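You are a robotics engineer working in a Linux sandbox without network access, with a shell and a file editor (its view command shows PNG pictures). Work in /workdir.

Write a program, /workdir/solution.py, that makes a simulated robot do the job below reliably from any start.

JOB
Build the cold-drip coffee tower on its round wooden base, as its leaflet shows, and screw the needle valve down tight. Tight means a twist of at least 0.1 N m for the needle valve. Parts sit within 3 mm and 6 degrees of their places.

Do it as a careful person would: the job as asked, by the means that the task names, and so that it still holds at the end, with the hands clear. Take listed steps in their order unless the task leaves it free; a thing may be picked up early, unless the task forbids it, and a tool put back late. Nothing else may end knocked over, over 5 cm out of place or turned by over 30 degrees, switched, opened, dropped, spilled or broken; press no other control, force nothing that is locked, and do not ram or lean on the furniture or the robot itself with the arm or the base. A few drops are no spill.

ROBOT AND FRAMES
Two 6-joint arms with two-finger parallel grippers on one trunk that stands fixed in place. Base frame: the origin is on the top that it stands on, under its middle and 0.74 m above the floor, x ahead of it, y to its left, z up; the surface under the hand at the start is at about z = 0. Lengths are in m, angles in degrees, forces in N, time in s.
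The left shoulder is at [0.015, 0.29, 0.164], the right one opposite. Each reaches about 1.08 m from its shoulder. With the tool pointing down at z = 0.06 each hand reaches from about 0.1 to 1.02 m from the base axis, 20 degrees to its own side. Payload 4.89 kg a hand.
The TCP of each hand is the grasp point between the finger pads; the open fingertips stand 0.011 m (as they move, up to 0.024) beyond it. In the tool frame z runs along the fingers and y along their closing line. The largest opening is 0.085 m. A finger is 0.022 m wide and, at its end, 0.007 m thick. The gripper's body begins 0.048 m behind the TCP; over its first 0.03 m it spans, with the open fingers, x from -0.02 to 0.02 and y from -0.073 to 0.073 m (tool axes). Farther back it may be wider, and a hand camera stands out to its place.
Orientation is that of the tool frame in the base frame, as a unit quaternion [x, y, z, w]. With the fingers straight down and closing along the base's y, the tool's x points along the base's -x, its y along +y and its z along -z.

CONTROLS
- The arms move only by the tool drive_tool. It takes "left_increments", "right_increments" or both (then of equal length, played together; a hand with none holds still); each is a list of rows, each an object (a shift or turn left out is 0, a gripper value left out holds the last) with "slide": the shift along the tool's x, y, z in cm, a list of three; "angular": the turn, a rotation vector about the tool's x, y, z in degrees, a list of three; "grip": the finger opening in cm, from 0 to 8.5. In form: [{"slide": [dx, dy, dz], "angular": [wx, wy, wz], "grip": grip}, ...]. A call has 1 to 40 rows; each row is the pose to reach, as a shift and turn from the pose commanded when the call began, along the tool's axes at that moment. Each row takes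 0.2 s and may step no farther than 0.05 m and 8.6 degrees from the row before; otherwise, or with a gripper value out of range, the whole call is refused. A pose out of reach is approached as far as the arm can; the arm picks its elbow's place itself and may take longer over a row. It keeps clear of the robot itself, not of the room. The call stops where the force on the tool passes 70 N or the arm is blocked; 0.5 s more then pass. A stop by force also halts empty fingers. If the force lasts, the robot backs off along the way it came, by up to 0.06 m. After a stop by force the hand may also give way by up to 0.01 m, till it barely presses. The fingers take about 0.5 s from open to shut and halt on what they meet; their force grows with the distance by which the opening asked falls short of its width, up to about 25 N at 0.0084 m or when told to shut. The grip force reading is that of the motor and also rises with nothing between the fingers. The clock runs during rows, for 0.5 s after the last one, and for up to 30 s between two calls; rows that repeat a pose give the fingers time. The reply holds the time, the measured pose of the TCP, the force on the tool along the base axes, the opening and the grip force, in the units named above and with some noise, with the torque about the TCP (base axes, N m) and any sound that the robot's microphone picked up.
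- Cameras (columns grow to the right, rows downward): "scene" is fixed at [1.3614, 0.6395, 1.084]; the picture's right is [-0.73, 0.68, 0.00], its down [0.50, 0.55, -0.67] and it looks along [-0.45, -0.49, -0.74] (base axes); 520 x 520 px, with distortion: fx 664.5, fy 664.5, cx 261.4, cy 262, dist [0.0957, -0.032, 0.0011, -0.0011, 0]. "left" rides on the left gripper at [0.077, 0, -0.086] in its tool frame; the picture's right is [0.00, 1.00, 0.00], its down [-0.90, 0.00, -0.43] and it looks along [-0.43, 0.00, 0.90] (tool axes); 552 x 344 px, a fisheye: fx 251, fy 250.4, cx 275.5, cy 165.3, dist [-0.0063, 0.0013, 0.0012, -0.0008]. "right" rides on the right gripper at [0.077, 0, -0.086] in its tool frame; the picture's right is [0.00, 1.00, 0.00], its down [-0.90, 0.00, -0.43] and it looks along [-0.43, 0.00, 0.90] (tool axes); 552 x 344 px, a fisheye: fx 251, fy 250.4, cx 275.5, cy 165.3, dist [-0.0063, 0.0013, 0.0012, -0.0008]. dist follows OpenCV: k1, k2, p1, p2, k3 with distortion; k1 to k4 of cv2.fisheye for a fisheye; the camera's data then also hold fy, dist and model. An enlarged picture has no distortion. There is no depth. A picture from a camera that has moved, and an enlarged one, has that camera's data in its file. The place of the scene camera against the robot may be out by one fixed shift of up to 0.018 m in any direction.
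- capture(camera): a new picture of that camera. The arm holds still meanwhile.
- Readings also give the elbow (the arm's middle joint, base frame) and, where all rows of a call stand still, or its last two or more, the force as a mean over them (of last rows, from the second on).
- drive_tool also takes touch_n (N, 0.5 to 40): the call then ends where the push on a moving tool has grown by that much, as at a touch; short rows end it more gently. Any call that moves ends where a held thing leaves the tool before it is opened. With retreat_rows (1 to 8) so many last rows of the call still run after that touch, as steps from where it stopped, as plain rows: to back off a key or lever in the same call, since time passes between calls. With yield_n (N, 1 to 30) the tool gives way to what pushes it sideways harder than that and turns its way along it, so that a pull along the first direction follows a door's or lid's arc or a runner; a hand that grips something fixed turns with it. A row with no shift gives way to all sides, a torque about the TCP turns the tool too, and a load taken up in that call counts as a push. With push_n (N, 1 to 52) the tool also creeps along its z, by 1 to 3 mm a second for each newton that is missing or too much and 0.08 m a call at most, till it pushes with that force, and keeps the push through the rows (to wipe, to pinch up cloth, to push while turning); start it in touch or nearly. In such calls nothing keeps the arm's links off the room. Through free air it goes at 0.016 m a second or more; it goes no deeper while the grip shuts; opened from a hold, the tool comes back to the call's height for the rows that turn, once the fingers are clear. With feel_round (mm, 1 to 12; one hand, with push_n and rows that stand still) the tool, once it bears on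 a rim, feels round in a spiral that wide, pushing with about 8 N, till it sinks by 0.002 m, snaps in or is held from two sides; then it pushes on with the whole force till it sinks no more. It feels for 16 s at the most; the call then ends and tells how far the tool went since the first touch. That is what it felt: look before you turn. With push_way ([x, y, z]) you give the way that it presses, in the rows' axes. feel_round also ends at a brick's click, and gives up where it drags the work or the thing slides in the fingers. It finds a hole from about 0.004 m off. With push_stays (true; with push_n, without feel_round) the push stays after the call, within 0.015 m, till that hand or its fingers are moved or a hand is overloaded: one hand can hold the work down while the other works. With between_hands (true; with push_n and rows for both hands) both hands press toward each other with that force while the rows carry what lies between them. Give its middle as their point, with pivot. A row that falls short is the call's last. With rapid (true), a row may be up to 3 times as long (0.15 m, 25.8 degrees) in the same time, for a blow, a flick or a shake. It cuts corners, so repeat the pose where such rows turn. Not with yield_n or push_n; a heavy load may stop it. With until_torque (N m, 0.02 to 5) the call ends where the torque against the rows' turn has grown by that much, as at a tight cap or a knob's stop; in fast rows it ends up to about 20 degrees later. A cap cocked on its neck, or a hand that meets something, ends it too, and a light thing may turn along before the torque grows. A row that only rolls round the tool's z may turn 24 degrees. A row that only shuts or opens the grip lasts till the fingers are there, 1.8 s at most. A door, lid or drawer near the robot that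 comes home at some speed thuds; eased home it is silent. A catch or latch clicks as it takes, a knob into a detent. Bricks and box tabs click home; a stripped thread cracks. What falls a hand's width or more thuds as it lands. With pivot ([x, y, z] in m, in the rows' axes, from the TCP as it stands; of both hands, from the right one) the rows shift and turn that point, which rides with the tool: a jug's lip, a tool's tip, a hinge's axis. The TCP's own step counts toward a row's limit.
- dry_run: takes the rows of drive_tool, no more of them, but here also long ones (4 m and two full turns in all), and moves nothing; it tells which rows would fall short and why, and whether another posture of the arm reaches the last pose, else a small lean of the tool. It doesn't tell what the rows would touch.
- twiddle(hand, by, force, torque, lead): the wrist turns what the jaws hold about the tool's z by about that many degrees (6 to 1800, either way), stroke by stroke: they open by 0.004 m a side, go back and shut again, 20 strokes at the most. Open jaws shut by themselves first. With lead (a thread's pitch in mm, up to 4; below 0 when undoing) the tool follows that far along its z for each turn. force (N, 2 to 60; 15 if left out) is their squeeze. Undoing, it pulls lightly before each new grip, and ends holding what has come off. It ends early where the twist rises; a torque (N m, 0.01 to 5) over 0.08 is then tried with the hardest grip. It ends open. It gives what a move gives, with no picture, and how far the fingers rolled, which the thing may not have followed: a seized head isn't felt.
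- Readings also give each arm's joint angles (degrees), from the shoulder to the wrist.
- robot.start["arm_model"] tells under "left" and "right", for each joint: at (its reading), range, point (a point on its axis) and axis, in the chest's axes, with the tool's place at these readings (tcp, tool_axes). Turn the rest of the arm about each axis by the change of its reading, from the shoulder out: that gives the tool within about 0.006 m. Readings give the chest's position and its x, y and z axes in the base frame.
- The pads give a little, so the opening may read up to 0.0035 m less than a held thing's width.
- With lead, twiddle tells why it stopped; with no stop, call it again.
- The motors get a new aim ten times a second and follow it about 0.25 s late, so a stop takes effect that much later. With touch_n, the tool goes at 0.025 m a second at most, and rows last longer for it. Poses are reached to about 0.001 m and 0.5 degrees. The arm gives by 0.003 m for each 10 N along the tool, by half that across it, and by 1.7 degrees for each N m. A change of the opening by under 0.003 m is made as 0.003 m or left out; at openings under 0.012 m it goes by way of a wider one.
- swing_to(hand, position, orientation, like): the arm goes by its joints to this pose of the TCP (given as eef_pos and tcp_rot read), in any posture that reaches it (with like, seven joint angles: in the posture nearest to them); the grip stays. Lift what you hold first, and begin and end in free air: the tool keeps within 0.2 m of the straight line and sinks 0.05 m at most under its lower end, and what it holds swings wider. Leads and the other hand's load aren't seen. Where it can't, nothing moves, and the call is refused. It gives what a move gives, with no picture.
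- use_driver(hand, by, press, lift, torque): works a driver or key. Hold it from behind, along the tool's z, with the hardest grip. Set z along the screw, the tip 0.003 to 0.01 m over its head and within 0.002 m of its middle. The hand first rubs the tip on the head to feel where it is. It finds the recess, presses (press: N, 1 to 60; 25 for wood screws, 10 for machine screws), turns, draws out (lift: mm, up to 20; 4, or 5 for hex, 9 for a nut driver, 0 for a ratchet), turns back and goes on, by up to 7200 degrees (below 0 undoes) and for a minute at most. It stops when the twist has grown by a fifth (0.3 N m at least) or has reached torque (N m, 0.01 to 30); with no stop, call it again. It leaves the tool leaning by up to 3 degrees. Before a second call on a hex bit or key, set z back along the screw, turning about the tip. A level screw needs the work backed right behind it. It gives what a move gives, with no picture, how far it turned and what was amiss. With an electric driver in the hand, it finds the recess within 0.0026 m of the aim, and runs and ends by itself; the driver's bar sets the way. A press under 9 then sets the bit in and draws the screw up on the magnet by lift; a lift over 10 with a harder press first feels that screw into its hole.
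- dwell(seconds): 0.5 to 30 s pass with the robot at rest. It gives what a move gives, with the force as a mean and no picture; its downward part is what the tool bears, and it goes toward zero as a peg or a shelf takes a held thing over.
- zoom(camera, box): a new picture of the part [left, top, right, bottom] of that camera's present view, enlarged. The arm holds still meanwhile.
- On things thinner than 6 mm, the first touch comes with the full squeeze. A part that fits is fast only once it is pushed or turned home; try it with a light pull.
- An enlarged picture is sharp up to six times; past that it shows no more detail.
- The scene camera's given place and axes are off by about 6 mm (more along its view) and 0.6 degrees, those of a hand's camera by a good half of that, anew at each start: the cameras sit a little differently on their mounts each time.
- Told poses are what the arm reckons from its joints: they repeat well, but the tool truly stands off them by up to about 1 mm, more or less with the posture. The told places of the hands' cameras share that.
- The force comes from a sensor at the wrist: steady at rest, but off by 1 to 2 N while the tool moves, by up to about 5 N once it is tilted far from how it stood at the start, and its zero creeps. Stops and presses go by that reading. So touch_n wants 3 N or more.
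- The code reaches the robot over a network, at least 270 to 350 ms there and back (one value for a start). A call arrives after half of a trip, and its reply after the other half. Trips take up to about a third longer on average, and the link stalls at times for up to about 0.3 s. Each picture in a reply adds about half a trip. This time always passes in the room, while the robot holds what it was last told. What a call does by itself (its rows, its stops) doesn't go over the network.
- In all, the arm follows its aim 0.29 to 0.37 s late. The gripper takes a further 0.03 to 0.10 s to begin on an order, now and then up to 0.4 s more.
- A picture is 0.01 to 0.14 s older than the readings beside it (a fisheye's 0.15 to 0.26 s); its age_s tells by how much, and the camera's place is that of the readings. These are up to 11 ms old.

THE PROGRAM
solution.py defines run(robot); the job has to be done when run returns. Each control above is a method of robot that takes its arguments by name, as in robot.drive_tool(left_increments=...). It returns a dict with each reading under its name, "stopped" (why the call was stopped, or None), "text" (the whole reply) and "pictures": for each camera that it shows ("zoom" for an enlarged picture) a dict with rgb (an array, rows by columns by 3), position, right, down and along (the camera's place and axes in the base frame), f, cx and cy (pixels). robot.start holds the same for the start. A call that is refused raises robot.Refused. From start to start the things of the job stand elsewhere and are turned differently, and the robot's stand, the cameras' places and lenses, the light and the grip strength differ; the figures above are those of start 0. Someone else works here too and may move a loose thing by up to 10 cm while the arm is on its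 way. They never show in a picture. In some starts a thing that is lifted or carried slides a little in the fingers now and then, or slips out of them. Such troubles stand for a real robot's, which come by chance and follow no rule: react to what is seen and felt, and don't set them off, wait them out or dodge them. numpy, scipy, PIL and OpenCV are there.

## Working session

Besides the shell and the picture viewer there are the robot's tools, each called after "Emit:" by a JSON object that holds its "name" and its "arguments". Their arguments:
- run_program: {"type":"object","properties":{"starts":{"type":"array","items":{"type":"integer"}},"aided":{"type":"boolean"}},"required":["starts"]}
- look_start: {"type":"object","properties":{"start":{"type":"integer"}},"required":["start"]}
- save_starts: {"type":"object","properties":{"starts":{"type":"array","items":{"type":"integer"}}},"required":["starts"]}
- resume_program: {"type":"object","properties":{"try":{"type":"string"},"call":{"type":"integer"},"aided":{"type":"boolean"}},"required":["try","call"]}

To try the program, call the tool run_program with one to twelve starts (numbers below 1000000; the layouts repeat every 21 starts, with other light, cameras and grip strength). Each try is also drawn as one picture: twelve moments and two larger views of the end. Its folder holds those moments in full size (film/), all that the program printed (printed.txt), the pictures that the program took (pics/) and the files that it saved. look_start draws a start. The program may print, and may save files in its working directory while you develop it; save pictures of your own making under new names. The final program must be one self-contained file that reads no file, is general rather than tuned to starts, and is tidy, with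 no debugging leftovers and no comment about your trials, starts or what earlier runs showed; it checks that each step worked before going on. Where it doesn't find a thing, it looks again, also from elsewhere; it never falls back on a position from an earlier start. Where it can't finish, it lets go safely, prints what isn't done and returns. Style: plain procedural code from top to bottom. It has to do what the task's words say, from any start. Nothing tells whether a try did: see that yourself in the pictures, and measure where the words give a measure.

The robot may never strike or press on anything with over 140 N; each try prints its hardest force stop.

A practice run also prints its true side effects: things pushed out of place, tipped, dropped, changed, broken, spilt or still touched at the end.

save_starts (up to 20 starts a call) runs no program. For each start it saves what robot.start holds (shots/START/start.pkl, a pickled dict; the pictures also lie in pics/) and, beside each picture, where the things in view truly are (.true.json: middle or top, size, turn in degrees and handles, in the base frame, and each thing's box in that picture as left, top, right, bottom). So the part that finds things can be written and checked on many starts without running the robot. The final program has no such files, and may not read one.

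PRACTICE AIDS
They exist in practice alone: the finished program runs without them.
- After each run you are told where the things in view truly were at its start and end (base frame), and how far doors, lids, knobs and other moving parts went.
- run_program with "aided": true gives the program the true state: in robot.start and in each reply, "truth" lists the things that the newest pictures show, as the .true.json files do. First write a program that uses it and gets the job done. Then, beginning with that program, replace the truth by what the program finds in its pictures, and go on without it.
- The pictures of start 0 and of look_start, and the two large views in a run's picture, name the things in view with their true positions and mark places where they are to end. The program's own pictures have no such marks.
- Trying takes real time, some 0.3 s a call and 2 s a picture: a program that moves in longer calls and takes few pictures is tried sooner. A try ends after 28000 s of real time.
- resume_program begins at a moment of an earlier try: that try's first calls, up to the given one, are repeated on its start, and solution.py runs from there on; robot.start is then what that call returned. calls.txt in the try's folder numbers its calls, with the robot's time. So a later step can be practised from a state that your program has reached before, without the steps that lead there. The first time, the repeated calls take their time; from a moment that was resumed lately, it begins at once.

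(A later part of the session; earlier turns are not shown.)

```bash
cd /workdir && ls src && wc -l src/* && cat src/k_act.py
```

```text
a_head.py
b_arm.py
c_parts.py
d_room.py
e_move.py
f_sight.py
g_look.py
h_find.py
i_plan.py
j_survey.py
k_act.py
l_stage.py
m_screw.py
n_build.py
o_run.py
    24 src/a_head.py
    84 src/b_arm.py
    74 src/c_parts.py
   190 src/d_room.py
    92 src/e_move.py
   244 src/f_sight.py
    15 src/g_look.py
   215 src/h_find.py
   127 src/i_plan.py
    95 src/j_survey.py
   300 src/k_act.py
   285 src/l_stage.py
    96 src/m_screw.py
    85 src/n_build.py
    31 src/o_run.py
  1957 total

# ---------------------------------------------------------------- watching the parts

def note(*words):
    pass


def others_than(job, thing):
    return [t for t in job["things"] + job["blocks"] if t is not thing and not t.get("lost")]


def move_to(thing, pose):
    thing["foot"], thing["axes"] = pose["foot"].copy(), pose["axes"]


def inspect(job, hand, thing, freedom, target=None, wider=()):
    """A close look at a thing, and its fit; wider searches are taken only where they agree clearly better."""
    kind, others = thing["kind"], others_than(job, thing)
    picture = look(job, hand, middle_of(thing) if target is None else target, max(RADIUS[kind], 0.4 * HEIGHT[kind]) + 0.022)
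    turns = np.arange(-8, 9, 2) if "holes" in thing and not any(thing is t for t in job["built"][1:]) else np.zeros(1)
    fits = [fit([picture], shifted(thing, np.radians([0, 0, 0, 0, 0, turn])), freedom, others) for turn in turns]
    seen = fits[np.argmax([f["agree"] for f in fits] - 0.003 * abs(turns))]
    for factor in wider:
        rough = fit([picture], thing, freedom * factor, others)
        if rough["agree"] > seen["agree"] + 0.03:
            seen = max(seen, fit([picture], rough, freedom, others), key=lambda f: f["agree"])
    return {**seen, "there": seen["agree"] > LEAST[kind] * (1.15 if kind == "finial" else 0.9) and seen["in_view"] > 0.2, "picture": picture}


def view_from_above(job, target, radius, taken):
    """A picture round a point, from another side than those already taken; in a list that is empty if there is no way."""
    headings, leans, aways = (a.ravel() for a in np.meshgrid(np.arange(0, 360, 15.0), np.arange(-50, 31, 10.0), [0.27, 0.35, 0.45]))
    axes = tool_axes(headings, leans)
    sights = axes @ [-0.2, 0, 0.98]
    eyes = target - aways[:, None] * sights
    places, worth = eyes - axes @ CAMERA_IN_TOOL, -sights[:, 2] - aways
    for picture in taken:
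        worth = worth * np.minimum(np.linalg.norm(eyes - picture["eye"], axis=1) / 0.2, 1)
    tall = [t for t in job["built"] + job["leaflets"] if middle_of(t)[2] > target[2] + 0.02]
    rays = target - np.linspace(0.04, 0.27, 24)[:, None] * sights[:, None]
    worth = worth.clip(0) * np.interp(balls_gap(tall, rays, np.zeros(1)), [0, 0.02], [0.2, 1])
    merits = np.array([ease(job, hand, places, axes, 0.085, [0 * UP, -0.04 * UP]) * worth for hand in SIDE])
    side, best = np.unravel_index(merits.argmax(), merits.shape)
    hand = list(SIDE)[side]
    try:
        park(job, OTHER[hand])
        travel(job, hand, places[best], axes[best], grip=0.085 if job["held"][hand] is None else None)
    except Trouble:
        return []
    return [{**look(job, hand, target, radius), "screens": [dict(held) for held in job["held"].values() if held is not None]}]


def level_under(job, point):
    """The height of the highest flat top under a point: a ring's, the base's, the rack's or the table's."""
    flats = [(t, t["foot"][2] + HEIGHT[t["kind"]]) for t in job["things"] if "holes" in t and not t.get("lost")] + [(job["blocks"][0], RACK[2])]
    return max([0.0] + [top for t, top in flats if top < point[2] and thing_gap(t, np.array([[*point[:2], top]]))[0] < 0.025])


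def examine(job, thing, middle, known):
    """Look closely at a place from two sides; gives the pose that a lost part has there, or None."""
    kind, pictures = thing["kind"], []
    for _ in range(2):
        pictures += view_from_above(job, middle, max(RADIUS[kind], HEIGHT[kind] / 2) + 0.03, pictures)
    free = likely_poses(pictures, kind, middle) if pictures else []
    free = [fit(pictures, fit(pictures, pose, loose(2, 2, 4, 4), known), loose(1, 1, 2, 2), known) for pose in free]
    resting = [{"kind": kind, "foot": seat["foot"], "axes": seat["axes"]} for seat in (thing.get("home"), thing.get("seat")) if seat and pictures]
    for pose in free:
        middle, axis = middle_of(pose), pose["axes"][:, 2]
        rest = max(rests(kind, [np.degrees(np.arctan2(axis[1], axis[0]))]), key=lambda model: model["axes"][:, 2] @ axis)
        resting += [{**rest, "foot": rest["foot"] + [*middle[:2], level]} for level in {0.0, level_under(job, middle)}]
    options = [fit(pictures, pose, loose(2, 0.3, 0, 3 * lies(pose)), known) for pose in resting]
    options += [{**pose, "agree": pose["agree"] - 0.06} for pose in free if kind != "base"]
    note("examine", pictures, options, thing, known)
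    best = max(options, key=lambda pose: pose["agree"] * min(pose["in_view"], 0.4), default=None)
    if best and best["agree"] > 0.9 * LEAST[kind] and best["in_view"] > 0.2:
        return hole_turn(pictures[0], best) if "holes" in thing else best
    return None


def suspects(thing, pictures, target, known):
    """The places round a target where these wide pictures seem to show a lost part, the likeliest first."""
    area = np.clip(target[:2] + [[-0.16], [0.16]], *WORK_AREA)
    guesses = likely_rests(pictures, thing["kind"], area, 4, fallen=True, level=target[2])
    guesses += [(0.3, {"kind": thing["kind"], "foot": pose["foot"], "axes": pose["axes"]}) for pose in (thing.get("home"), thing.get("seat")) if pose]
    fits = [(score, seen) for score, guess in guesses for seen in fit_all(pictures, guess, loose(2, 0, 0, 4 * lies(guess)), known, 0.25)[:1]]
    note("suspects", pictures, fits, thing, known)
    return [middle_of(seen) for score, seen in sorted(fits, key=lambda f: -f[0] - f[1]["agree"]) if seen["agree"] > 0.75 * least_for(seen)][:3]


def find_again(job, thing):
    """Look for a part that is not where it was: first close by, then all over the table, and everywhere from two sides."""
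    thing["lost"], last, examined = True, middle_of(thing), []
    known = [t for t in others_than(job, thing) if not is_held(job, t)]
    low, high = sorted(fence["foot"][1] - np.sign(fence["foot"][1]) * fence["block"][1] / 2 for fence in job["fences"])
    close_by = [(np.r_[last[:2], level], []) for level in (level_under(job, last), 0.0) if not 0 < level < 0.05]
    all_over = [(np.array([x, y, 0]), []) for y in np.arange(low + 0.1, high, 0.19) for x in (0.74, 0.94)]
    all_over.sort(key=lambda place: np.linalg.norm(place[0] - last))
    for target, pictures in 2 * close_by + 2 * all_over:
        pictures += view_from_above(job, target, 0.15, pictures)
        for middle in suspects(thing, pictures, target, known) if pictures else []:
            if sum(np.linalg.norm(middle - other) < 0.012 for other in examined) < len(pictures) / 2:
                examined.append(middle)
                found = examine(job, thing, middle, known)
                if found:
                    move_to(thing, found)
                    thing["lost"] = False
                    note("search", thing["kind"], len(examined), middle_of(found) * 1000, found["axes"][:, 2], found["agree"])
                    print(f"The {thing['kind']} is found{', fallen over' * bool(is_fallen(thing))}.")
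                    return
    raise Trouble(f"the {thing['kind']} cannot be found")


def sight(job, hand, thing):
    """Take a close look at a resting part and correct its place; tells whether it was about there, or had to be looked for."""
    freedom = loose(2, 1, 0, 3 * lies(thing) + 1.5 * ("holes" in thing))
    if thing["kind"] == "needle" and not lies(thing):
        freedom = np.vstack([loose(0.7, 0.5), np.radians(1.5) * np.array([[0, -0.037, 0, 1, 0, 0], [0.037, 0, 0, 0, 1, 0]])])
    seen = inspect(job, hand, thing, freedom, wider=[2.5])
    note("look", thing, seen)
    if thing["kind"] == "finial" and not lies(thing):
        over = shifted(thing, np.r_[(seen["foot"] - thing["foot"]) * [1, 1, 0], np.pi, 0, 0])
        for _ in range(2):
            over = fit([seen["picture"]], over, loose(3), others_than(job, thing))
        if over["agree"] > max(seen["agree"] + 0.15 * is_fallen(thing), 0.55):
            note("over", over["agree"])
            move_to(thing, over)
            return False
    if not seen["there"]:
        find_again(job, thing, [seen["picture"]])
        return False
    ray = middle_of(seen) - seen["picture"]["eye"]
    seen["foot"][:2] += ray[:2] * (thing["foot"][2] - seen["foot"][2]) / min(ray[2], -0.6 * np.linalg.norm(ray))
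    seen["foot"][2] = thing["foot"][2]
    moved = np.linalg.norm(seen["foot"] - thing["foot"])
    move_to(thing, seen)
    return moved < 0.006


def check_hold(job, hand):
    """See how the part sits in the fingers; tells whether it sits about as it did."""
    thing, (p, axes) = job["held"][hand], tcp(job, hand)
    freedom = np.zeros((5, 6))
    freedom[:3, :3], freedom[3:, 3:] = axes.T * np.array([[1.5], [1.0], [1.5]]) * MM, axes.T[:2] * np.radians([[0.5], [2]])
    if "holes" in thing:
        freedom = np.vstack([freedom, loose(spin=1.5)])
    seen = inspect(job, hand, thing, freedom, wider=[2.5, 5])
    note("hold", thing, seen)
    if not seen["there"]:
        return True
    slid = np.linalg.norm(seen["foot"] - thing["foot"]) > 0.005 or angle_between(seen["axes"], thing["axes"]) > 6
    move_to(thing, seen)
    thing["in_hand"] = axes.T @ (seen["foot"] - p), axes.T @ seen["axes"]
    return not slid


def measure_seat(job, hand, seat):
    """Look at what a part is to stand on, and correct its seat by that."""
    for support in seat["on"]:
        target = support["foot"] + HEIGHT[support["kind"]] * UP * (0.9 if support["kind"] == "post" else 0.7)
        seen = inspect(job, hand, support, loose(2, 1, 0, 1.5 * ("holes" in support)), target)
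        note("seat", support, seen)
        if seen["there"]:
            off = (seen["foot"] - support["foot"]) * [1, 1, 0]
            move_to(support, {**seen, "foot": support["foot"] + off * np.clip(np.linalg.norm(off) / 0.002, 0.7, 1)})
        elif support is job["built"][-1] is job["built"][0] and seen["in_view"] > 0.2:
            support["lost"] = True
            raise Trouble("the base is not where it was")
    if len(seat["on"]) == 3:
        feet = np.array([post["foot"] for post in seat["on"]])
        spokes = (feet - feet.mean(0)) @ [1, 1j, 0]
        seat["foot"][:2], seat["axes"] = feet.mean(0)[:2], turned(np.angle((spokes**3).sum(), deg=True) / 3)
    elif seat["on"]:
        support = seat["on"][0]
        holes = support["foot"] + (HOLES if seat["kind"] in ("post", "finial") else np.zeros((1, 3))) @ support["axes"].T
        seat["foot"][:2] = holes[np.linalg.norm((holes - seat["foot"])[:, :2], axis=1).argmin(), :2]


# ---------------------------------------------------------------- taking and setting down

NUDGES = [0 * UP] * 2 + [far * turned(angle)[:, 0] for far, step in ((0.0015, 90), (0.003, 60)) for angle in range(0, 360, step)]


def grasp_of(thing):
    """The tool's pose in the frame of the part that it holds."""
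    place, axes = thing["in_hand"]
    return -axes.T @ place, axes.T


def pose_on(thing, grasp, turn):
    places, axes = poses_round(thing, grasp, turn)
    return places[0, 0], axes[0, 0]


def as_seat(kind, pose):
    """A resting pose as a seat to set a part down in."""
    return {"kind": kind, "foot": pose["foot"].copy(), "axes": pose["axes"], "depth": 0.02, "on": []}


def take(job, thing, plan):
    """Pinch a part as planned and lift it."""
    hand, kind, lift = plan["hand"], thing["kind"], lift_for(thing) * UP
    note("plan", "take", kind, {**plan, "lean": LEANS[plan["number"]], "style": STYLES[plan["number"]]})
    park(job, OTHER[hand])
    p, axes = pose_on(thing, plan["grasp"], plan["turn"])
    travel(job, hand, p + lift, axes, grip=plan["opening"])
    if not sight(job, hand, thing):
        raise Trouble(f"the {kind} has moved")
    p, axes = pose_on(thing, plan["grasp"], plan["turn"])
    slide(job, hand, p + 0.85 * lift, axes)
    if slide(job, hand, p, step=0.005, touch_n=5)["stopped"] and tcp(job, hand)[0][2] > p[2] + 0.002:
        slide(job, hand, p + lift)
        raise Trouble(f"the fingers met something over the {kind}")
    set_grip(job, hand, 0)
    if abs(job["now"][hand + "_grip_width"] - GRIPS[kind][0] * MM) > 0.004:
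        set_grip(job, hand, plan["opening"])
        slide(job, hand, p + lift, step=0.012)
        raise Trouble(f"the fingers have missed the {kind}")
    p, axes = tcp(job, hand)
    own_axes = thing["axes"] if "holes" in thing else thing["axes"] @ turned(plan["turn"])
    thing["in_hand"] = axes.T @ (thing["foot"] - p) * [1, kind == "ring", 1], axes.T @ own_axes
    if kind != "needle":
        thing["home"] = as_seat(kind, thing)
    job["held"][hand] = thing
    slide(job, hand, job["aim"][hand][0] + lift, step=0.012)


def over_seat(job, hand, seat):
    """The tool pose, nearest in turn to the present one, that has the held part in its seat."""
    (places,), (axes,) = poses_round(seat, grasp_of(job["held"][hand]), np.arange(0, 360, 120 if "holes" in seat else 0.25))
    nearest = angle_between(axes, job["aim"][hand][1]).argmin()
    return places[nearest], axes[nearest]


def hover(job, hand, thing, grasp, seat, rise=0.0, grip=None):
    """Take a hand over a seat in the best turn for its grasp; tells how far over the seat it is to let go."""
    turns = np.arange(0, 360, 120) if "holes" in seat else spins(seat)
    (merits,), (shorts,) = setting_merits(job, hand, thing, seat, grasp, turns)
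    (places,), (axes,) = poses_round(seat, grasp, turns)
    best = (merits * (1 - 0.0003 * angle_between(axes, job["aim"][hand][1]))).argmax()
    if merits[best] <= 0:
        raise Trouble(f"the {hand} hand cannot bring the {seat['kind']} to its place")
    park(job, OTHER[hand])
    travel(job, hand, places[best] + (seat["depth"] + 0.014 + rise) * UP, axes[best], grip)
    return shorts[best]


def bring_home(job, hand, seat):
    """Lower a held part into its seat till it is home."""
    thing, depth = job["held"][hand], seat["depth"]
    thing["seat"] = seat
    for nudge in NUDGES:
        short = hover(job, hand, thing, grasp_of(thing), seat)
        if not check_hold(job, hand):
            continue
        measure_seat(job, hand, seat)
        p, axes = over_seat(job, hand, seat)
        slide(job, hand, p + nudge + (depth + 0.008) * UP, axes)
        slide(job, hand, p + nudge + (depth + 0.003) * UP, rest=1)
        for _ in range(3):
            slide(job, hand, p + nudge + (short or -0.003) * UP, step=0.0015, touch_n=4)
            left = tcp(job, hand)[0][2] - p[2] - short
            if left < 0.002:
                break
        note("short", (tcp(job, hand)[0] - p) * 1000, short)
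        if left < 0.003:
            return
        slide(job, hand, p + nudge + (depth + 0.014) * UP, step=0.008)
    raise Trouble(f"the {seat['kind']} does not go home")


def settle(thing, seat):
    """Take a part to be in its seat, with the turn about its axis that it has."""
    move_to(thing, {**seat, "axes": thing["axes"] if is_fallen(seat) else turned(np.degrees(np.arctan2(*thing["axes"][1::-1, 0])))})


def let_go(job, hand, seat):
    """Open the fingers, draw the hand off, and see that the part stays in its seat."""
    thing, job["held"][hand] = job["held"][hand], None
    top = job["aim"][hand][0] + (seat["foot"][2] - thing["foot"][2] + max(seat["depth"] + 0.014, 0.03)) * UP
    set_grip(job, hand, job["now"][hand + "_grip_width"] + 0.007)
    settle(thing, seat)
    slide(job, hand, top, step=0.012)
    if not seat["on"]:
        sight(job, hand, thing)
        return
    seen = inspect(job, hand, thing, loose(1.5, 1.5, 2 * (thing["kind"] != "needle"), 1.5 * ("holes" in thing)), wider=[3])
    note("done", thing, seen)
    off = (seen["foot"] - seat["foot"]) @ seen["picture"]["axes"] * [1, 1, 0.45]
    if not seen["there"]:
        thing["lost"] = True
    elif np.linalg.norm(off) > 0.005 or seen["axes"][:, 2] @ seat["axes"][:, 2] < np.cos(np.radians(6)):
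        move_to(thing, seen)
    else:
        return
    raise Trouble(f"the {seat['kind']} has not stayed in its place")


def set_down(job, hand, seat):
    bring_home(job, hand, seat)
    let_go(job, hand, seat)
```

```bash
cd /workdir && cat devrun.py && cat stub.py && cat ed.py && cat mk.py
```

```text
"""dev wrappers: logging, overlays, checkpoints"""
from devvis import *
import devjob, traceback, os
G=devjob.__dict__; LOG=dict(n=0,calls=0,verbose=True)
def tilt_of(ax): return np.degrees(np.array([ax[0,2],ax[1,2]]))
def fmt(v,k=1): return '['+' '.join(f'{x:.{k}f}' for x in np.ravel(v))+']'
def note(tag,*w):
    if len(w)==2 and isinstance(w[1],dict) and 'picture' in w[1]:
        t,s=w; LOG['n']+=1; job=LOG['job']
        d=Rotation.from_matrix(s['axes']@t['axes'].T).as_rotvec(degrees=True)
        print(f"  {LOG['n']:03d} {tag} {t['kind']} agree {s['agree']:.2f} view {s['in_view']:.2f} d={fmt((s['foot']-t['foot'])*1000)} rot={fmt(d)} at {fmt(s['foot']*1000)}")
        im=overlay(s['picture'],[s],[o for o in others_than(job,t)],label=False); cv2.putText(im,f"{LOG['n']} {tag} {t['kind']} {s['agree']:.2f}",(4,20),0,0.7,(255,0,0),2)
        cv2.imwrite(f"ov{LOG['n']:03d}.jpg",im[:,:,::-1])
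        p={k:v for k,v in s['picture'].items() if k not in('slopes','maps')}; pass
        slim=lambda x:{k:v for k,v in x.items() if k in('kind','foot','axes','holes','block')}
        pickle.dump(dict(tag=tag,picture=p,prior=slim(t),fit=slim(s),others=[slim(o) for o in others_than(job,t)]),open(f"fit{LOG['n']:03d}.pkl",'wb'))
    else:
        out=[]
        for x in w:
            if isinstance(x,dict): out.append(' '.join(f'{k}={v:.3g}' if isinstance(v,(float,np.floating)) else f'{k}={v}' for k,v in x.items() if not isinstance(v,(tuple,list,dict,np.ndarray))))
            elif isinstance(x,np.ndarray): out.append(fmt(x))
            elif isinstance(x,float): out.append(f'{x:.4g}')
            else: out.append(str(x))
        print(('' if tag=='plan' else '  ')+tag,*out)
        if tag=='plan': save(LOG['job'])
def save(job):
    pickle.dump({k:v for k,v in job.items() if k!='robot'},open(f"job{LOG['calls']:04d}.pkl",'wb')); print('   @call',LOG['calls'],'t',job['now'].get('time'))
def watch(job,r):
    T=r.get('truth')
    if not T: return
    old=LOG.setdefault('truth',{}); now={}
    for t in T: now.setdefault(t['name'],[]).append(np.array(t['centre']))
    held=[t['kind'] for t in job['held'].values() if t is not None]
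    for name,L in now.items():
        for c in L:
            if name in old and min(np.linalg.norm(c-o) for o in old[name])>0.004 and NAMES[name] not in held:
                print(f"  TRUTH @{LOG['calls']} {NAMES[name]} now at {fmt(c*1000,0)}"); old[name].append(c)
        if name not in old: old[name]=L
_ask=G['ask']
def ask(job,control,**a):
    r=_ask(job,control,**a); LOG['calls']+=1; LOG['job']=job
    watch(job,r)
    if LOG['calls']>LOG.get('cap',1100): raise RuntimeError('call cap')
    ex=[l for l in r['text'].split('\n') if l and not l.startswith(('left_','right_','chest','time','left joints','right joints','hardest press','stops so far'))] if control!='zoom' else []
    h='left' if 'left_increments' in a else 'right' if 'right_increments' in a else a.get('hand') or LOG.get('h') or next((k for k in SIDE if job['now'][k+'_grip_width']<0.05),'right'); LOG['h']=h
    opts={k:v for k,v in a.items() if not k.endswith('increments')}
    rows=a.get(f'{h}_increments',[])
    if control not in('zoom','capture') and (ex or opts or (len(rows)==1 and 'grip' in rows[0])):
        print(f"      {LOG['calls']} {control[:5]} {h[0]} {' '.join(opts)} z={r[h+'_eef_pos'][2]*1000:.1f} F={fmt(r[h+'_contact_force'])} M={fmt(r[h+'_moment'],2)} w={r[h+'_grip_width']*1000:.1f} g={r[h+'_gripper_force']:.0f}",' | '.join(ex).replace('; the commanded pose now lies on the row\'s line, as far along as the tool got','').replace('the force on the tool changed by as much as was asked','touch')[:300])
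    return r
G['note']=note; G['ask']=ask
def guarded(f,*a):
    try: f(*a)
    except Exception as e:
        traceback.print_exc(limit=-2,file=sys.stdout)
def quiet():
    """print goes to log.txt; only the tail is shown"""
    sys.stdout=open('log.txt','w',buffering=1)
def tail(n=3):
    sys.stdout.close(); sys.stdout=sys.__stdout__; print(''.join(l[:150].rstrip()+'\n' for l in open('log.txt').readlines()[-n:]))
def begin(robot):
    job=new_job(robot); LOG['job']=job; pickle.dump(robot.start.get('truth'),open('truth.pkl','wb')); watch(job,robot.start); return job
def keep(pictures,name):
    pickle.dump([{k:v for k,v in p.items() if k not in('slopes','maps','table')} for p in pictures],open(name,'wb'))
def resume(robot,path):
    job=pickle.load(open(path,'rb')); job['robot']=robot; LOG['calls']=int(path[-8:-4]); LOG['job']=job
    robot.start.setdefault('pictures',{})
    for h,c in pickle.load(open('/workdir/shots/0/start.pkl','rb'))['pictures'].items(): robot.start['pictures'].setdefault(h,c)
    return job
import sys; sys.path.insert(0,'/workdir')
from devrun import *
def go(robot):
    job=begin(robot); low=survey(job); keep(low,'low.pkl'); note('plan','surveyed')
    persist(job,learn_mounts,low); del low; note('plan','learnt'); stage(job); note('plan','staged'); build(job); print('DONE',LOG['calls'],job['now']['time'],time.process_time())
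def run(robot):
    quiet(); guarded(go,robot); tail(1)
def sub(f,a,b):
    f='/workdir/src/'+f+'.py'; s=open(f).read(); assert s.count(a)==1,(f,s.count(a),a); open(f,'w').write(s.replace(a,b))
def between(f,a,b,new):
    f='/workdir/src/'+f+'.py'; s=open(f).read(); i=s.index(a); j=s.index(b,i) if b else len(s); open(f,'w').write(s[:i]+new+s[j:])
"""concatenate src into solution.py (dev hooks stripped)"""
import glob,re,sys
s=''.join(open(f).read() for f in sorted(glob.glob('/workdir/src/[a-y]_*.py')))
s=s.replace('def note(*words):\n    pass\n\n\n','')
s=re.sub(r'(?m)^ +note\(.*\n','',s)
s=re.sub(r'\n{4,}','\n\n\n',s)
s=re.sub(r'(?<!\n)\n\n(# -{20})',r'\n\n\n\1',s)
open(sys.argv[1] if len(sys.argv)>1 else '/workdir/solution.py','w').write(s)
compile(s,'s','exec'); print(s.count('\n'),'lines')
```

```bash
cd /workdir && cat src/l_stage.py src/n_build.py src/o_run.py
```

```text
# ---------------------------------------------------------------- bringing parts within reach

GOOD = 0.3
WAYS = np.array([turned(angle)[:, 0] for angle in range(0, 360, 15)])
# How the needle's tip pulls a part: the tip's height, the height at which it touches, how far behind the part's axis
# it stands there, and the longest pull (mm); then how far it may slant (degrees).
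HOOKS = {"lid": (8, 15, 0, 80, 24), "funnel": (2.5, 5.5, 0, 80, 24), "vessel": (19, 19, -10, 80, 12), "chamber": (6, 6, -7, 80, 12),
         "ring": (6, 19, -15, 80, 36), "sieve": (11.5, 21, 13, 30, 36), "filter": (1.5, 4, 25, 30, 36), "finial": (9, 11.5, 17, 20, 36),
         "carafe": (3, 10, 43, 40, 12), "base": (13, 19, 0, 40, 12)}


def loose_parts(job, kind=None):
    return [t for t in job["things"] if kind in (None, t["kind"]) and not any(t is b for b in job["built"])]


def imagine(job, number):
    """The room as it will be when a step's turn has come, and that step's seat."""
    seats, done = seats_of(job["built"][0]), len(job["built"]) - 1
    left = loose_parts(job)
    for seat in seats[done:number]:
        if seat["kind"] != seats[number]["kind"]:
            del left[[t["kind"] for t in left].index(seat["kind"])]
    return {**job, "things": job["built"] + seats[done:number] + left}, seats[number]


def step_of(job, thing):
    """The step that a loose part is likely to serve."""
    steps = [number for number, step in enumerate(STEPS) if step[0] == thing["kind"] and number >= len(job["built"]) - 1]
    return steps[[t is thing for t in loose_parts(job, thing["kind"])].index(True)]


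def spread(thing):
    """The radius that a resting part takes up on the table."""
    return max(RADIUS[thing["kind"]], lies(thing) * HEIGHT[thing["kind"]] / 2)


def on_table(thing):
    return thing["foot"][2] < 0.002 + (LYING[thing["kind"]][0] if lies(thing) else is_fallen(thing) * HEIGHT[thing["kind"]])


def room_at(job, thing, places):
    """The gap that a part would have to all else with its middle over these places of the table."""
    gaps = [leaflet_gap(leaflet, places + 0.01 * UP) for leaflet in job["leaflets"]]
    for other in others_than(job, thing) + job["fences"]:
        if not is_held(job, other):
            gaps.append(thing_gap(other, places + 0.01 * UP) if "block" in other else
                        np.linalg.norm((places - middle_of(other))[..., :2], axis=-1) - spread(other))
    return np.min(gaps, 0) - spread(thing)


def resting_seats(job, thing, away_from=None):
    """Free poses for a part on the table or on the rack, which both hands reach; those that are near and roomy first."""
    kind, places = thing["kind"], grid_over([[0.66, -0.6], [0.93, 0.76]], 0.01).reshape(-1, 3)
    room = room_at(job, thing, places)
    if away_from is not None:
        room = np.minimum(room, np.linalg.norm((places - away_from["foot"])[:, :2], axis=1) - 0.13)
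    roomy = peaks(places, np.where(room > 0.015, 0.3 + 6 * np.minimum(room, 0.06) - abs(places[:, 0] - 0.77), 0), 0.05, 24)
    others = peaks(places, np.where(room > 0.01, 2 - places[:, 0] - abs(places[:, 1] - thing["foot"][1]), 0), 0.035, 70)
    spots = list(places[roomy + others])
    if kind != "ring" and HEIGHT[kind] < 0.08 and away_from is None:
        rack = job["blocks"][0]
        on_rack = rack["foot"] + np.outer([0, -0.035, 0.035, -0.07, 0.07], rack["axes"][:, 1]) + RACK[2] * UP
        spots[8:8] = on_rack[room_at({**job, "blocks": []}, thing, on_rack) > 0.008]
    ways = [(0.0, np.eye(3))] * (HEIGHT[kind] < 0.08)
    if is_fallen(thing):
        ways += [(LYING[kind][0], lying_axes(kind, heading)) for heading in range(0, 360, 30)]
        ways += [(HEIGHT[kind], thing["axes"])] * (not lies(thing))
    return [as_seat(kind, {"foot": spot + [0, 0, height] - axes[:, 2] * [1, 1, 0] * HEIGHT[kind] / 2, "axes": axes})
            for spot in spots for height, axes in ways]


def promise(job, thing, after, pose):
    """How well a part serves its step from a pose. It counts a little that it can be carried on from there, or at least be raised."""
    onward = np.where(STYLES <= SHALLOW, 0.2, np.interp(abs(LEANS), [40, 60, 120, 135, 155], [0.16, 0.11, 0.06, 0.035, 0.005]))[:, None]
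    return plan_grasp(job, thing, {hand: np.maximum(after[hand], onward) for hand in SIDE}, pose)["merit"]


def relocate(job, thing, number, least, away_from=None):
    """Put a part down where it serves its step better than at present, if it can be carried there with the least merit given."""
    if plan_grasp(job, thing)["merit"] <= least:
        return False
    world, seat = imagine(job, number)
    after, rests = seat_merits(world, thing, seat), resting_seats(job, thing, away_from)
    best = {"merit": 0.003 + 1.1 * (away_from is None) * promise(world, thing, after, thing)}
    for enough, rest in zip(np.linspace(0.6, -0.3, len(rests)).clip(0.1 if is_fallen(thing) else GOOD - 0.02), rests):
        later = promise(world, thing, after, rest)
        plan = plan_grasp(job, thing, seat_merits(job, thing, rest)) if later > best["merit"] + 0.002 else {"merit": 0.0}
        if plan["merit"] > least and min(later, 3 * plan["merit"]) > best["merit"]:
            best = {"merit": min(later, 3 * plan["merit"]), "plan": plan, "rest": rest}
        if "plan" in best and best["merit"] > enough:
            break
    if "plan" not in best:
        return False
    note("plan", "relocate", thing["kind"], best["merit"], best["rest"]["foot"] * 1000, best["rest"]["axes"][:, 2])
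    take(job, thing, best["plan"])
    set_down(job, best["plan"]["hand"], best["rest"])
    return True


def slide_field(job, thing):
    """Places round a part, and how far it would have to slide from each to where it can be taken with ease."""
    grid = middle_of(thing) * [1, 1, 0] + grid_over([[-0.2, -0.2], [0.105, 0.205]], 0.01)
    free = (room_at(job, thing, grid) > min(0.004, room_at(job, thing, grid[20, 20]) - 0.001)) & (grid[..., 0] < grid[20, 20, 0] + 0.015)
    few = np.flatnonzero((LEANS % 15 == 0) & ((STYLES == (LAID_SHALLOW if lies(thing) else UPENDED)) if is_fallen(thing) else (STYLES == DEEP) & (LEANS >= -45) & (LEANS <= 0)))
    places, axes = poses_round(thing, [g[few] for g in grasps_for(thing["kind"])], spins(thing)[::1 if lies(thing) else 2])
    places = places + (grid[free] - grid[20, 20])[:, None, None]
    axes, good = np.broadcast_to(axes, places.shape + (3,)), np.zeros(free.shape, bool)
    for hand in SIDE:
        good[free] |= ease(job, hand, places, axes, GRIPS[thing["kind"]][0] * MM + max(GAPS), [0 * UP], [thing]).max((1, 2)) > 0.5
    field = np.where(ndimage.binary_erosion(good), 0.0, 9.0)
    for _ in range(30):
        field = np.where(free, ndimage.grey_erosion(field, structure=-0.01 * np.hypot(*np.mgrid[-2:3, -2:3]), mode="constant", cval=9), 9)
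    return grid, field


def useful_pulls(job, thing, grid, field):
    """The straight pulls (way, length, worth) that bring a part nearer to where it can be taken, best first."""
    start, pulls = middle_of(thing) * [1, 1, 0], []
    lengths = np.arange(0, 0.0201 if lies(thing) else HOOKS[thing["kind"]][3] * MM + 1e-4, 0.005)
    for way in WAYS:
        path = start + lengths[:, None] * way
        cells = ((path - grid[0, 0])[:, :2] / 0.01).T
        known = ndimage.map_coordinates(np.float64(field < 1), cells, order=1)
        left = ndimage.map_coordinates(field * (field < 1), cells, order=1) / np.maximum(known, 1e-9) + 9 * (known < 0.01)
        room = room_at(job, thing, path)
        gain = np.where(np.minimum.accumulate(room) > min(0.003, room[0] - 0.0005), left[0] - left, 0)
        best = (gain - 0.3 * lengths).argmax()
        if left[0] < 1 and best > 0:
            pulls.append((way, lengths[best], gain[best] - 0.3 * lengths[best]))
    return sorted(pulls, key=lambda pull: -pull[2])[:8]


def hook_poses(thing, way, headings, slants):
    """Poses of the needle that hook a part to pull it this way, and how far over them it is clear of the part."""
    kind, point = thing["kind"], middle_of(thing) * [1, 1, 0]
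    if is_fallen(thing):
        along = abs(way @ thing["axes"][:, 2])
        tip, touch, behind = 0.002, 0.009 if lies(thing) else 0.002, along * HEIGHT[kind] / 2 + np.sqrt(1 - along**2) * RADIUS[kind] + 0.007
    else:
        tip, touch, behind = np.array(HOOKS[kind][:3]) * MM
    if kind == "base":
        point = point + max(HOLES @ thing["axes"].T, key=lambda hole: hole @ way)
    axes = Rotation.from_euler("ZY", np.c_[headings, -slants], degrees=True).as_matrix()
    depths = (touch - tip) * (1 - (behind == 0) * abs(slants) / 40)
    feet = point - behind * way + touch * UP - axes[:, :, 2] * (depths / axes[:, 2, 2])[:, None]
    return feet, axes, (2 * RADIUS[kind] if lies(thing) else HEIGHT[kind]) + 0.012 - tip


def sink_for(thing):
    """How far the needle slides down a part while it pulls: its rub keeps a standing finial from tipping over."""
    return 0.007 * (thing["kind"] == "finial" and not is_fallen(thing))


def shaft_of(foot, axes):
    """Points along the needle's axis."""
    return foot[..., None, :] + axes[..., None, :, 2] * np.linspace(0.003, 0.08, 30)[:, None]


def hook_merits(job, hand, thing, way, length, grasps):
    """By grasp of the needle: how well a hand can pull a part so, and the needle's best heading and slant for it."""
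    most, needle = 12 if lies(thing) else HOOKS[thing["kind"]][4], loose_parts(job, "needle")[0]
    headings, slants = (a.ravel() for a in np.meshgrid(np.arange(0, 360, 10.0), np.arange(-most, most + 1, 12.0)))
    feet, axes, rise = hook_poses(thing, way, headings, slants)
    shaft = shaft_of(feet, axes)
    others = [t for t in others_than(job, thing) if t is not needle]
    clear = np.min([balls_gap(others, shaft + share * length * way, 0.005) for share in (0, 0.5, 1)], 0) > 0
    if lies(thing) or HOOKS[thing["kind"]][2]:
        clear &= np.min([thing_gap(thing, shaft + share * rise * UP).min(1) for share in np.linspace(0, 1, 9)], 0) > 0.004
    if sink_for(thing):
        # The shaft must not lean forward, or it pushes at the top of the head.
        clear = clear * (abs(axes[:, :, 2] @ way + 0.075) < 0.085) * np.interp(abs(slants), [12, 24, 36], [1, 0.3, 0.1])
    places = feet + np.einsum("nij,gj->gni", axes, np.reshape(grasps[0], (-1, 3)))
    shifts = [0 * UP, length * way - sink_for(thing) * UP, rise * UP, max(length, 0.03) * way + rise * UP]
    merits = ease(job, hand, places, axes @ np.reshape(grasps[1], (-1, 1, 3, 3)), 0.022, shifts, [needle]) * clear * (1 - 0.005 * abs(slants))
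    return merits.max(1), headings[merits.argmax(1)], slants[merits.argmax(1)]


def take_needle(job, thing, pulls):
    """Take the needle in the grasp that serves these pulls best; gives the hand, or None if none serves."""
    needle, grasps = loose_parts(job, "needle")[0], grasps_for("needle")
    useful = np.flatnonzero((abs(LEANS) <= 50) & np.isin(STYLES, (DEEP, LAID_DEEP)))
    after = {hand: np.zeros((len(LEANS), 1)) for hand in SIDE}
    for hand in SIDE:
        for way, length, worth in pulls:
            merits = hook_merits(job, hand, thing, way, length, [g[useful] for g in grasps])[0]
            after[hand][useful, 0] = np.maximum(after[hand][useful, 0], merits * worth / pulls[0][2])
    plan = plan_grasp(job, needle, after)
    if plan["merit"] <= 0:
        return None
    take(job, needle, plan)
    return plan["hand"]


def pull(job, hand, thing, pulls):
    """Make the best of these pulls with the held needle; tells whether any was within reach."""
    needle = job["held"][hand]
    options = [(hook_merits(job, hand, thing, way, length, grasp_of(needle)), way, length, worth) for way, length, worth in pulls]
    (merit, heading, slant), way, length, _ = max(options, key=lambda o: min(o[0][0][0], 0.6) * o[3])
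    note("plan", "pull", thing["kind"], hand, merit, heading, slant, way[:2] * length * 1000)
    if merit[0] <= 0:
        return False

    def tool_pose():
        (foot,), (axes,), rise = hook_poses(thing, way, heading, slant)
        return foot + axes @ grasp_of(needle)[0], axes @ grasp_of(needle)[1], rise * UP

    p, axes, rise = tool_pose()
    park(job, OTHER[hand])
    travel(job, hand, p + rise + 0.03 * way, axes)
    if not (check_hold(job, hand) and sight(job, hand, thing)):
        return True
    p, axes, rise = tool_pose()
    slide(job, hand, p + rise, axes, rest=1)
    if not slide(job, hand, p, step=0.004, touch_n=4)["stopped"] or tcp(job, hand)[0][2] < p[2] + 0.002:
        gaps = [thing_gap(thing, shaft_of(needle["foot"], needle["axes"]) + k * MM * way).min() for k in range(20)]
        slack = max(np.argmax(np.array(gaps) < 0.003), 1) * MM
        slide(job, hand, job["aim"][hand][0] + (length + slack) * way - sink_for(thing) * needle["axes"][:, 2], step=0.003, touch_n=6)
        thing["foot"] = thing["foot"] + max((tcp(job, hand)[0] - p) @ way - slack, 0) * way
        slide(job, hand, job["aim"][hand][0] - 0.5 * slack * way)
    slide(job, hand, job["aim"][hand][0] * [1, 1, 0] + (p + rise) * UP, step=0.006)
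    sight(job, hand, thing)
    return True


def drag(job, thing, next_pulls):
    """Slide a part over the table with the needle's tip for as long as there are pulls to make; tells whether it has moved."""
    track, pulls = [thing["foot"].copy()], next_pulls()
    hand = take_needle(job, thing, pulls) if pulls else None
    if hand is None:
        return False
    while pulls and len(track) < 16 and pull(job, hand, thing, pulls):
        track.append(thing["foot"].copy())
        pulls = next_pulls() if len(track) < 4 or np.linalg.norm(track[-1] - track[-4]) > 0.004 else []
    set_down(job, hand, job["held"][hand]["home"])
    return np.linalg.norm(track[-1] - track[0]) > 0.004


def clear_round(job, thing, wanted):
    """Move a neighbour away from a part, if without its neighbours it could be taken with the merit wanted; tells whether one was moved."""
    def distance(other):
        return np.linalg.norm(other["foot"] - thing["foot"]) - spread(other)

    def merit_without(parts):
        return plan_grasp({**job, "things": [t for t in job["things"] if not any(t is part for part in parts)]}, thing)["merit"]

    near = [t for t in loose_parts(job) if t is not thing and on_table(t) and distance(t) < 0.11]
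    return merit_without(near) >= wanted and any(relocate(job, t, step_of(job, t), 0.1, away_from=thing)
                                                 for t in sorted(near, key=lambda t: distance(t) - merit_without([t])))


def slide_near(job, thing):
    """Slide a part toward a place where it can be taken with ease; tells whether it has moved."""
    if thing["kind"] == "needle" or not on_table(thing):
        return False
    grid, field = slide_field(job, thing)
    return drag(job, thing, lambda: useful_pulls(job, thing, grid, field))


def bring_near(job, thing, number, with_seat):
    """Carry or slide a part till it can be taken when its step has come (and, if asked, be set in its seat)."""
    for _ in range(10):
        world, seat = imagine(job, number)
        after = seat_merits(world, thing, seat) if with_seat else None
        present = plan_grasp(world, thing, after)["merit"]
        if present >= min(GOOD - 0.05, 0.6 * max(m.max() for m in after.values()) if after else 1):
            return
        if not (relocate(job, thing, number, 0.15) or clear_round(job, thing, max(GOOD, plan_grasp(job, thing)["merit"] + 0.15))
                or slide_near(job, thing) or relocate(job, thing, number, 0.0) or present < 0.1 and clear_round(job, thing, 0.0)):
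            return


def bring_base_near(job):
    """Where a seat is out of reach, slide the base a little way toward the arms."""
    base, start = job["built"][0], job.setdefault("base was", job["built"][0]["foot"].copy())

    def next_pulls():
        left = 0.044 - np.linalg.norm(base["foot"] - start)
        worlds = [imagine(job, number) for number in (2, 13, 17)]
        if left < 0.006 or all(max(m.max() for m in seat_merits(world, None, seat).values()) > GOOD for world, seat in worlds):
            return []
        pulls = [(way, min(left, 0.02), -way[0]) for way in WAYS if way[0] < -0.7]
        return sorted((p for p in pulls if room_at(job, base, base["foot"] + p[0] * p[1]) > 0.002), key=lambda p: -p[2])

    drag(job, base, next_pulls)

# ---------------------------------------------------------------- the job

# What each kind of part stands on, unless that is the base, and on how many of them.
SUPPORTS = {"funnel": ("carafe", 1), "post": ("ring", 1), "ring": ("post", 3), "chamber": ("ring", 1), "filter": ("chamber", 1),
            "sieve": ("chamber", 1), "finial": ("ring", 1), "vessel": ("ring", 1), "lid": ("vessel", 1), "needle": ("lid", 1)}


def put_back(job, hand):
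    """Set what a hand holds down where it came from, or else on a free spot."""
    thing = job["held"][hand]
    check_hold(job, hand)
    for seat in [thing["home"]] + resting_seats(job, thing):
        if setting_merits(job, hand, thing, seat, grasp_of(thing), spins(seat))[0].max() > 0.02:
            return set_down(job, hand, seat)
    raise Trouble(f"there is no place to put the {thing['kind']} down")


def persist(job, action, *arguments):
    """Do something; after trouble, empty the hands, find what is lost, and try again in another way."""
    for tries_left in range(7, -1, -1):
        try:
            for hand in SIDE:
                if job["held"][hand] is not None:
                    put_back(job, hand)
            for thing in job["things"]:
                if thing.get("lost"):
                    find_again(job, thing)
            return action(job, *arguments)
        except Trouble as trouble:
            if not tries_left:
                raise
            print(f"Trying again, because {trouble}.")
            job["shunned"].append(job["goal"])


def build_step(job, number):
    """Set the part of one step of the leaflet in its seat."""
    seat = seats_of(job["built"][0])[number]
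    kind, count = SUPPORTS.get(seat["kind"], ("base", 1))
    seat["on"] = [t for t in job["built"] if t["kind"] == kind][-count:] or job["built"][:1]
    parts = loose_parts(job, seat["kind"])
    for thing in parts:
        if np.linalg.norm(thing["foot"] - seat["foot"]) < 0.004 and thing["axes"][2, 2] > 0.997:
            settle(thing, seat)
            job["built"].append(thing)
            return
    after = seat_merits(job, None, seat)
    plan, thing = max(((plan_grasp(job, t, after), t) for t in parts), key=lambda option: option[0]["merit"])
    if plan["merit"] < GOOD:
        thing = thing if plan["merit"] > 0 else max(parts, key=lambda t: plan_grasp(job, t)["merit"])
        bring_near(job, thing, number, True)
        plan = plan_grasp(job, thing, seat_merits(job, thing, seat))
    if plan["merit"] <= 0:
        raise Trouble(f"the {seat['kind']} is out of reach")
    hand = plan["hand"]
    if seat["kind"] == "ring":
        hover(job, hand, thing, pose_on({"foot": np.zeros(3), "axes": np.eye(3)}, plan["grasp"], plan["turn"]), seat, 0.01, 0.085)
        measure_seat(job, hand, seat)
    take(job, thing, plan)
    set_down(job, hand, seat)
    job["built"].append(thing)


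def stage(job):
    """Before the tower stands in the way, bring near what could not be taken later."""
    for thing in sorted(loose_parts(job), key=lambda t: t["foot"][0]):
        if thing["kind"] not in ("post", "needle"):
            with contextlib.suppress(Trouble):
                persist(job, bring_near, thing, step_of(job, thing), False)
    with contextlib.suppress(Trouble):
        persist(job, bring_base_near)


def build(job):
    for number in range(len(job["built"]) - 1, len(STEPS)):
        persist(job, build_step, number)
    persist(job, screw_down)


def new_job(robot):
    job = {"robot": robot, "now": dict(robot.start), "held": {hand: None for hand in SIDE}, "mount": {hand: np.zeros(6) for hand in SIDE},
           "things": [], "blocks": [], "fences": [], "leaflets": [], "built": [], "shunned": [], "goal": None}
    job["aim"] = {hand: tcp(job, hand) for hand in SIDE}
    return job


def leave(job, hand):
    """Set down what a hand still holds, at worst by lowering it till it touches, and take the hand away."""
    try:
        if job["held"][hand] is not None:
            put_back(job, hand)
    except Trouble:
        if job["held"][hand] is not None:
            top, job["held"][hand] = job["aim"][hand][0], None
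            slide(job, hand, top * [1, 1, 0], step=0.004, touch_n=4)
            set_grip(job, hand, job["now"][hand + "_grip_width"] + 0.007)
            slide(job, hand, top, step=0.012)
    park(job, hand)


def run(robot):
    job = new_job(robot)
    try:
        persist(job, learn_mounts, survey(job))
        stage(job)
        build(job)
        print("The tower is built and the needle valve is tight.")
    except Trouble as trouble:
        undone = [f"setting the {kind}" for kind, _, _ in STEPS[max(len(job["built"]) - 1, 0):]] + ["tightening the needle valve"]
        print(f"Stopped because {trouble}. Not done: {', '.join(undone)}.")
    for hand in SIDE:
        try:
            leave(job, hand)
        except Trouble as trouble:
            print(f"The {hand} hand is not parked: {trouble}.")
```

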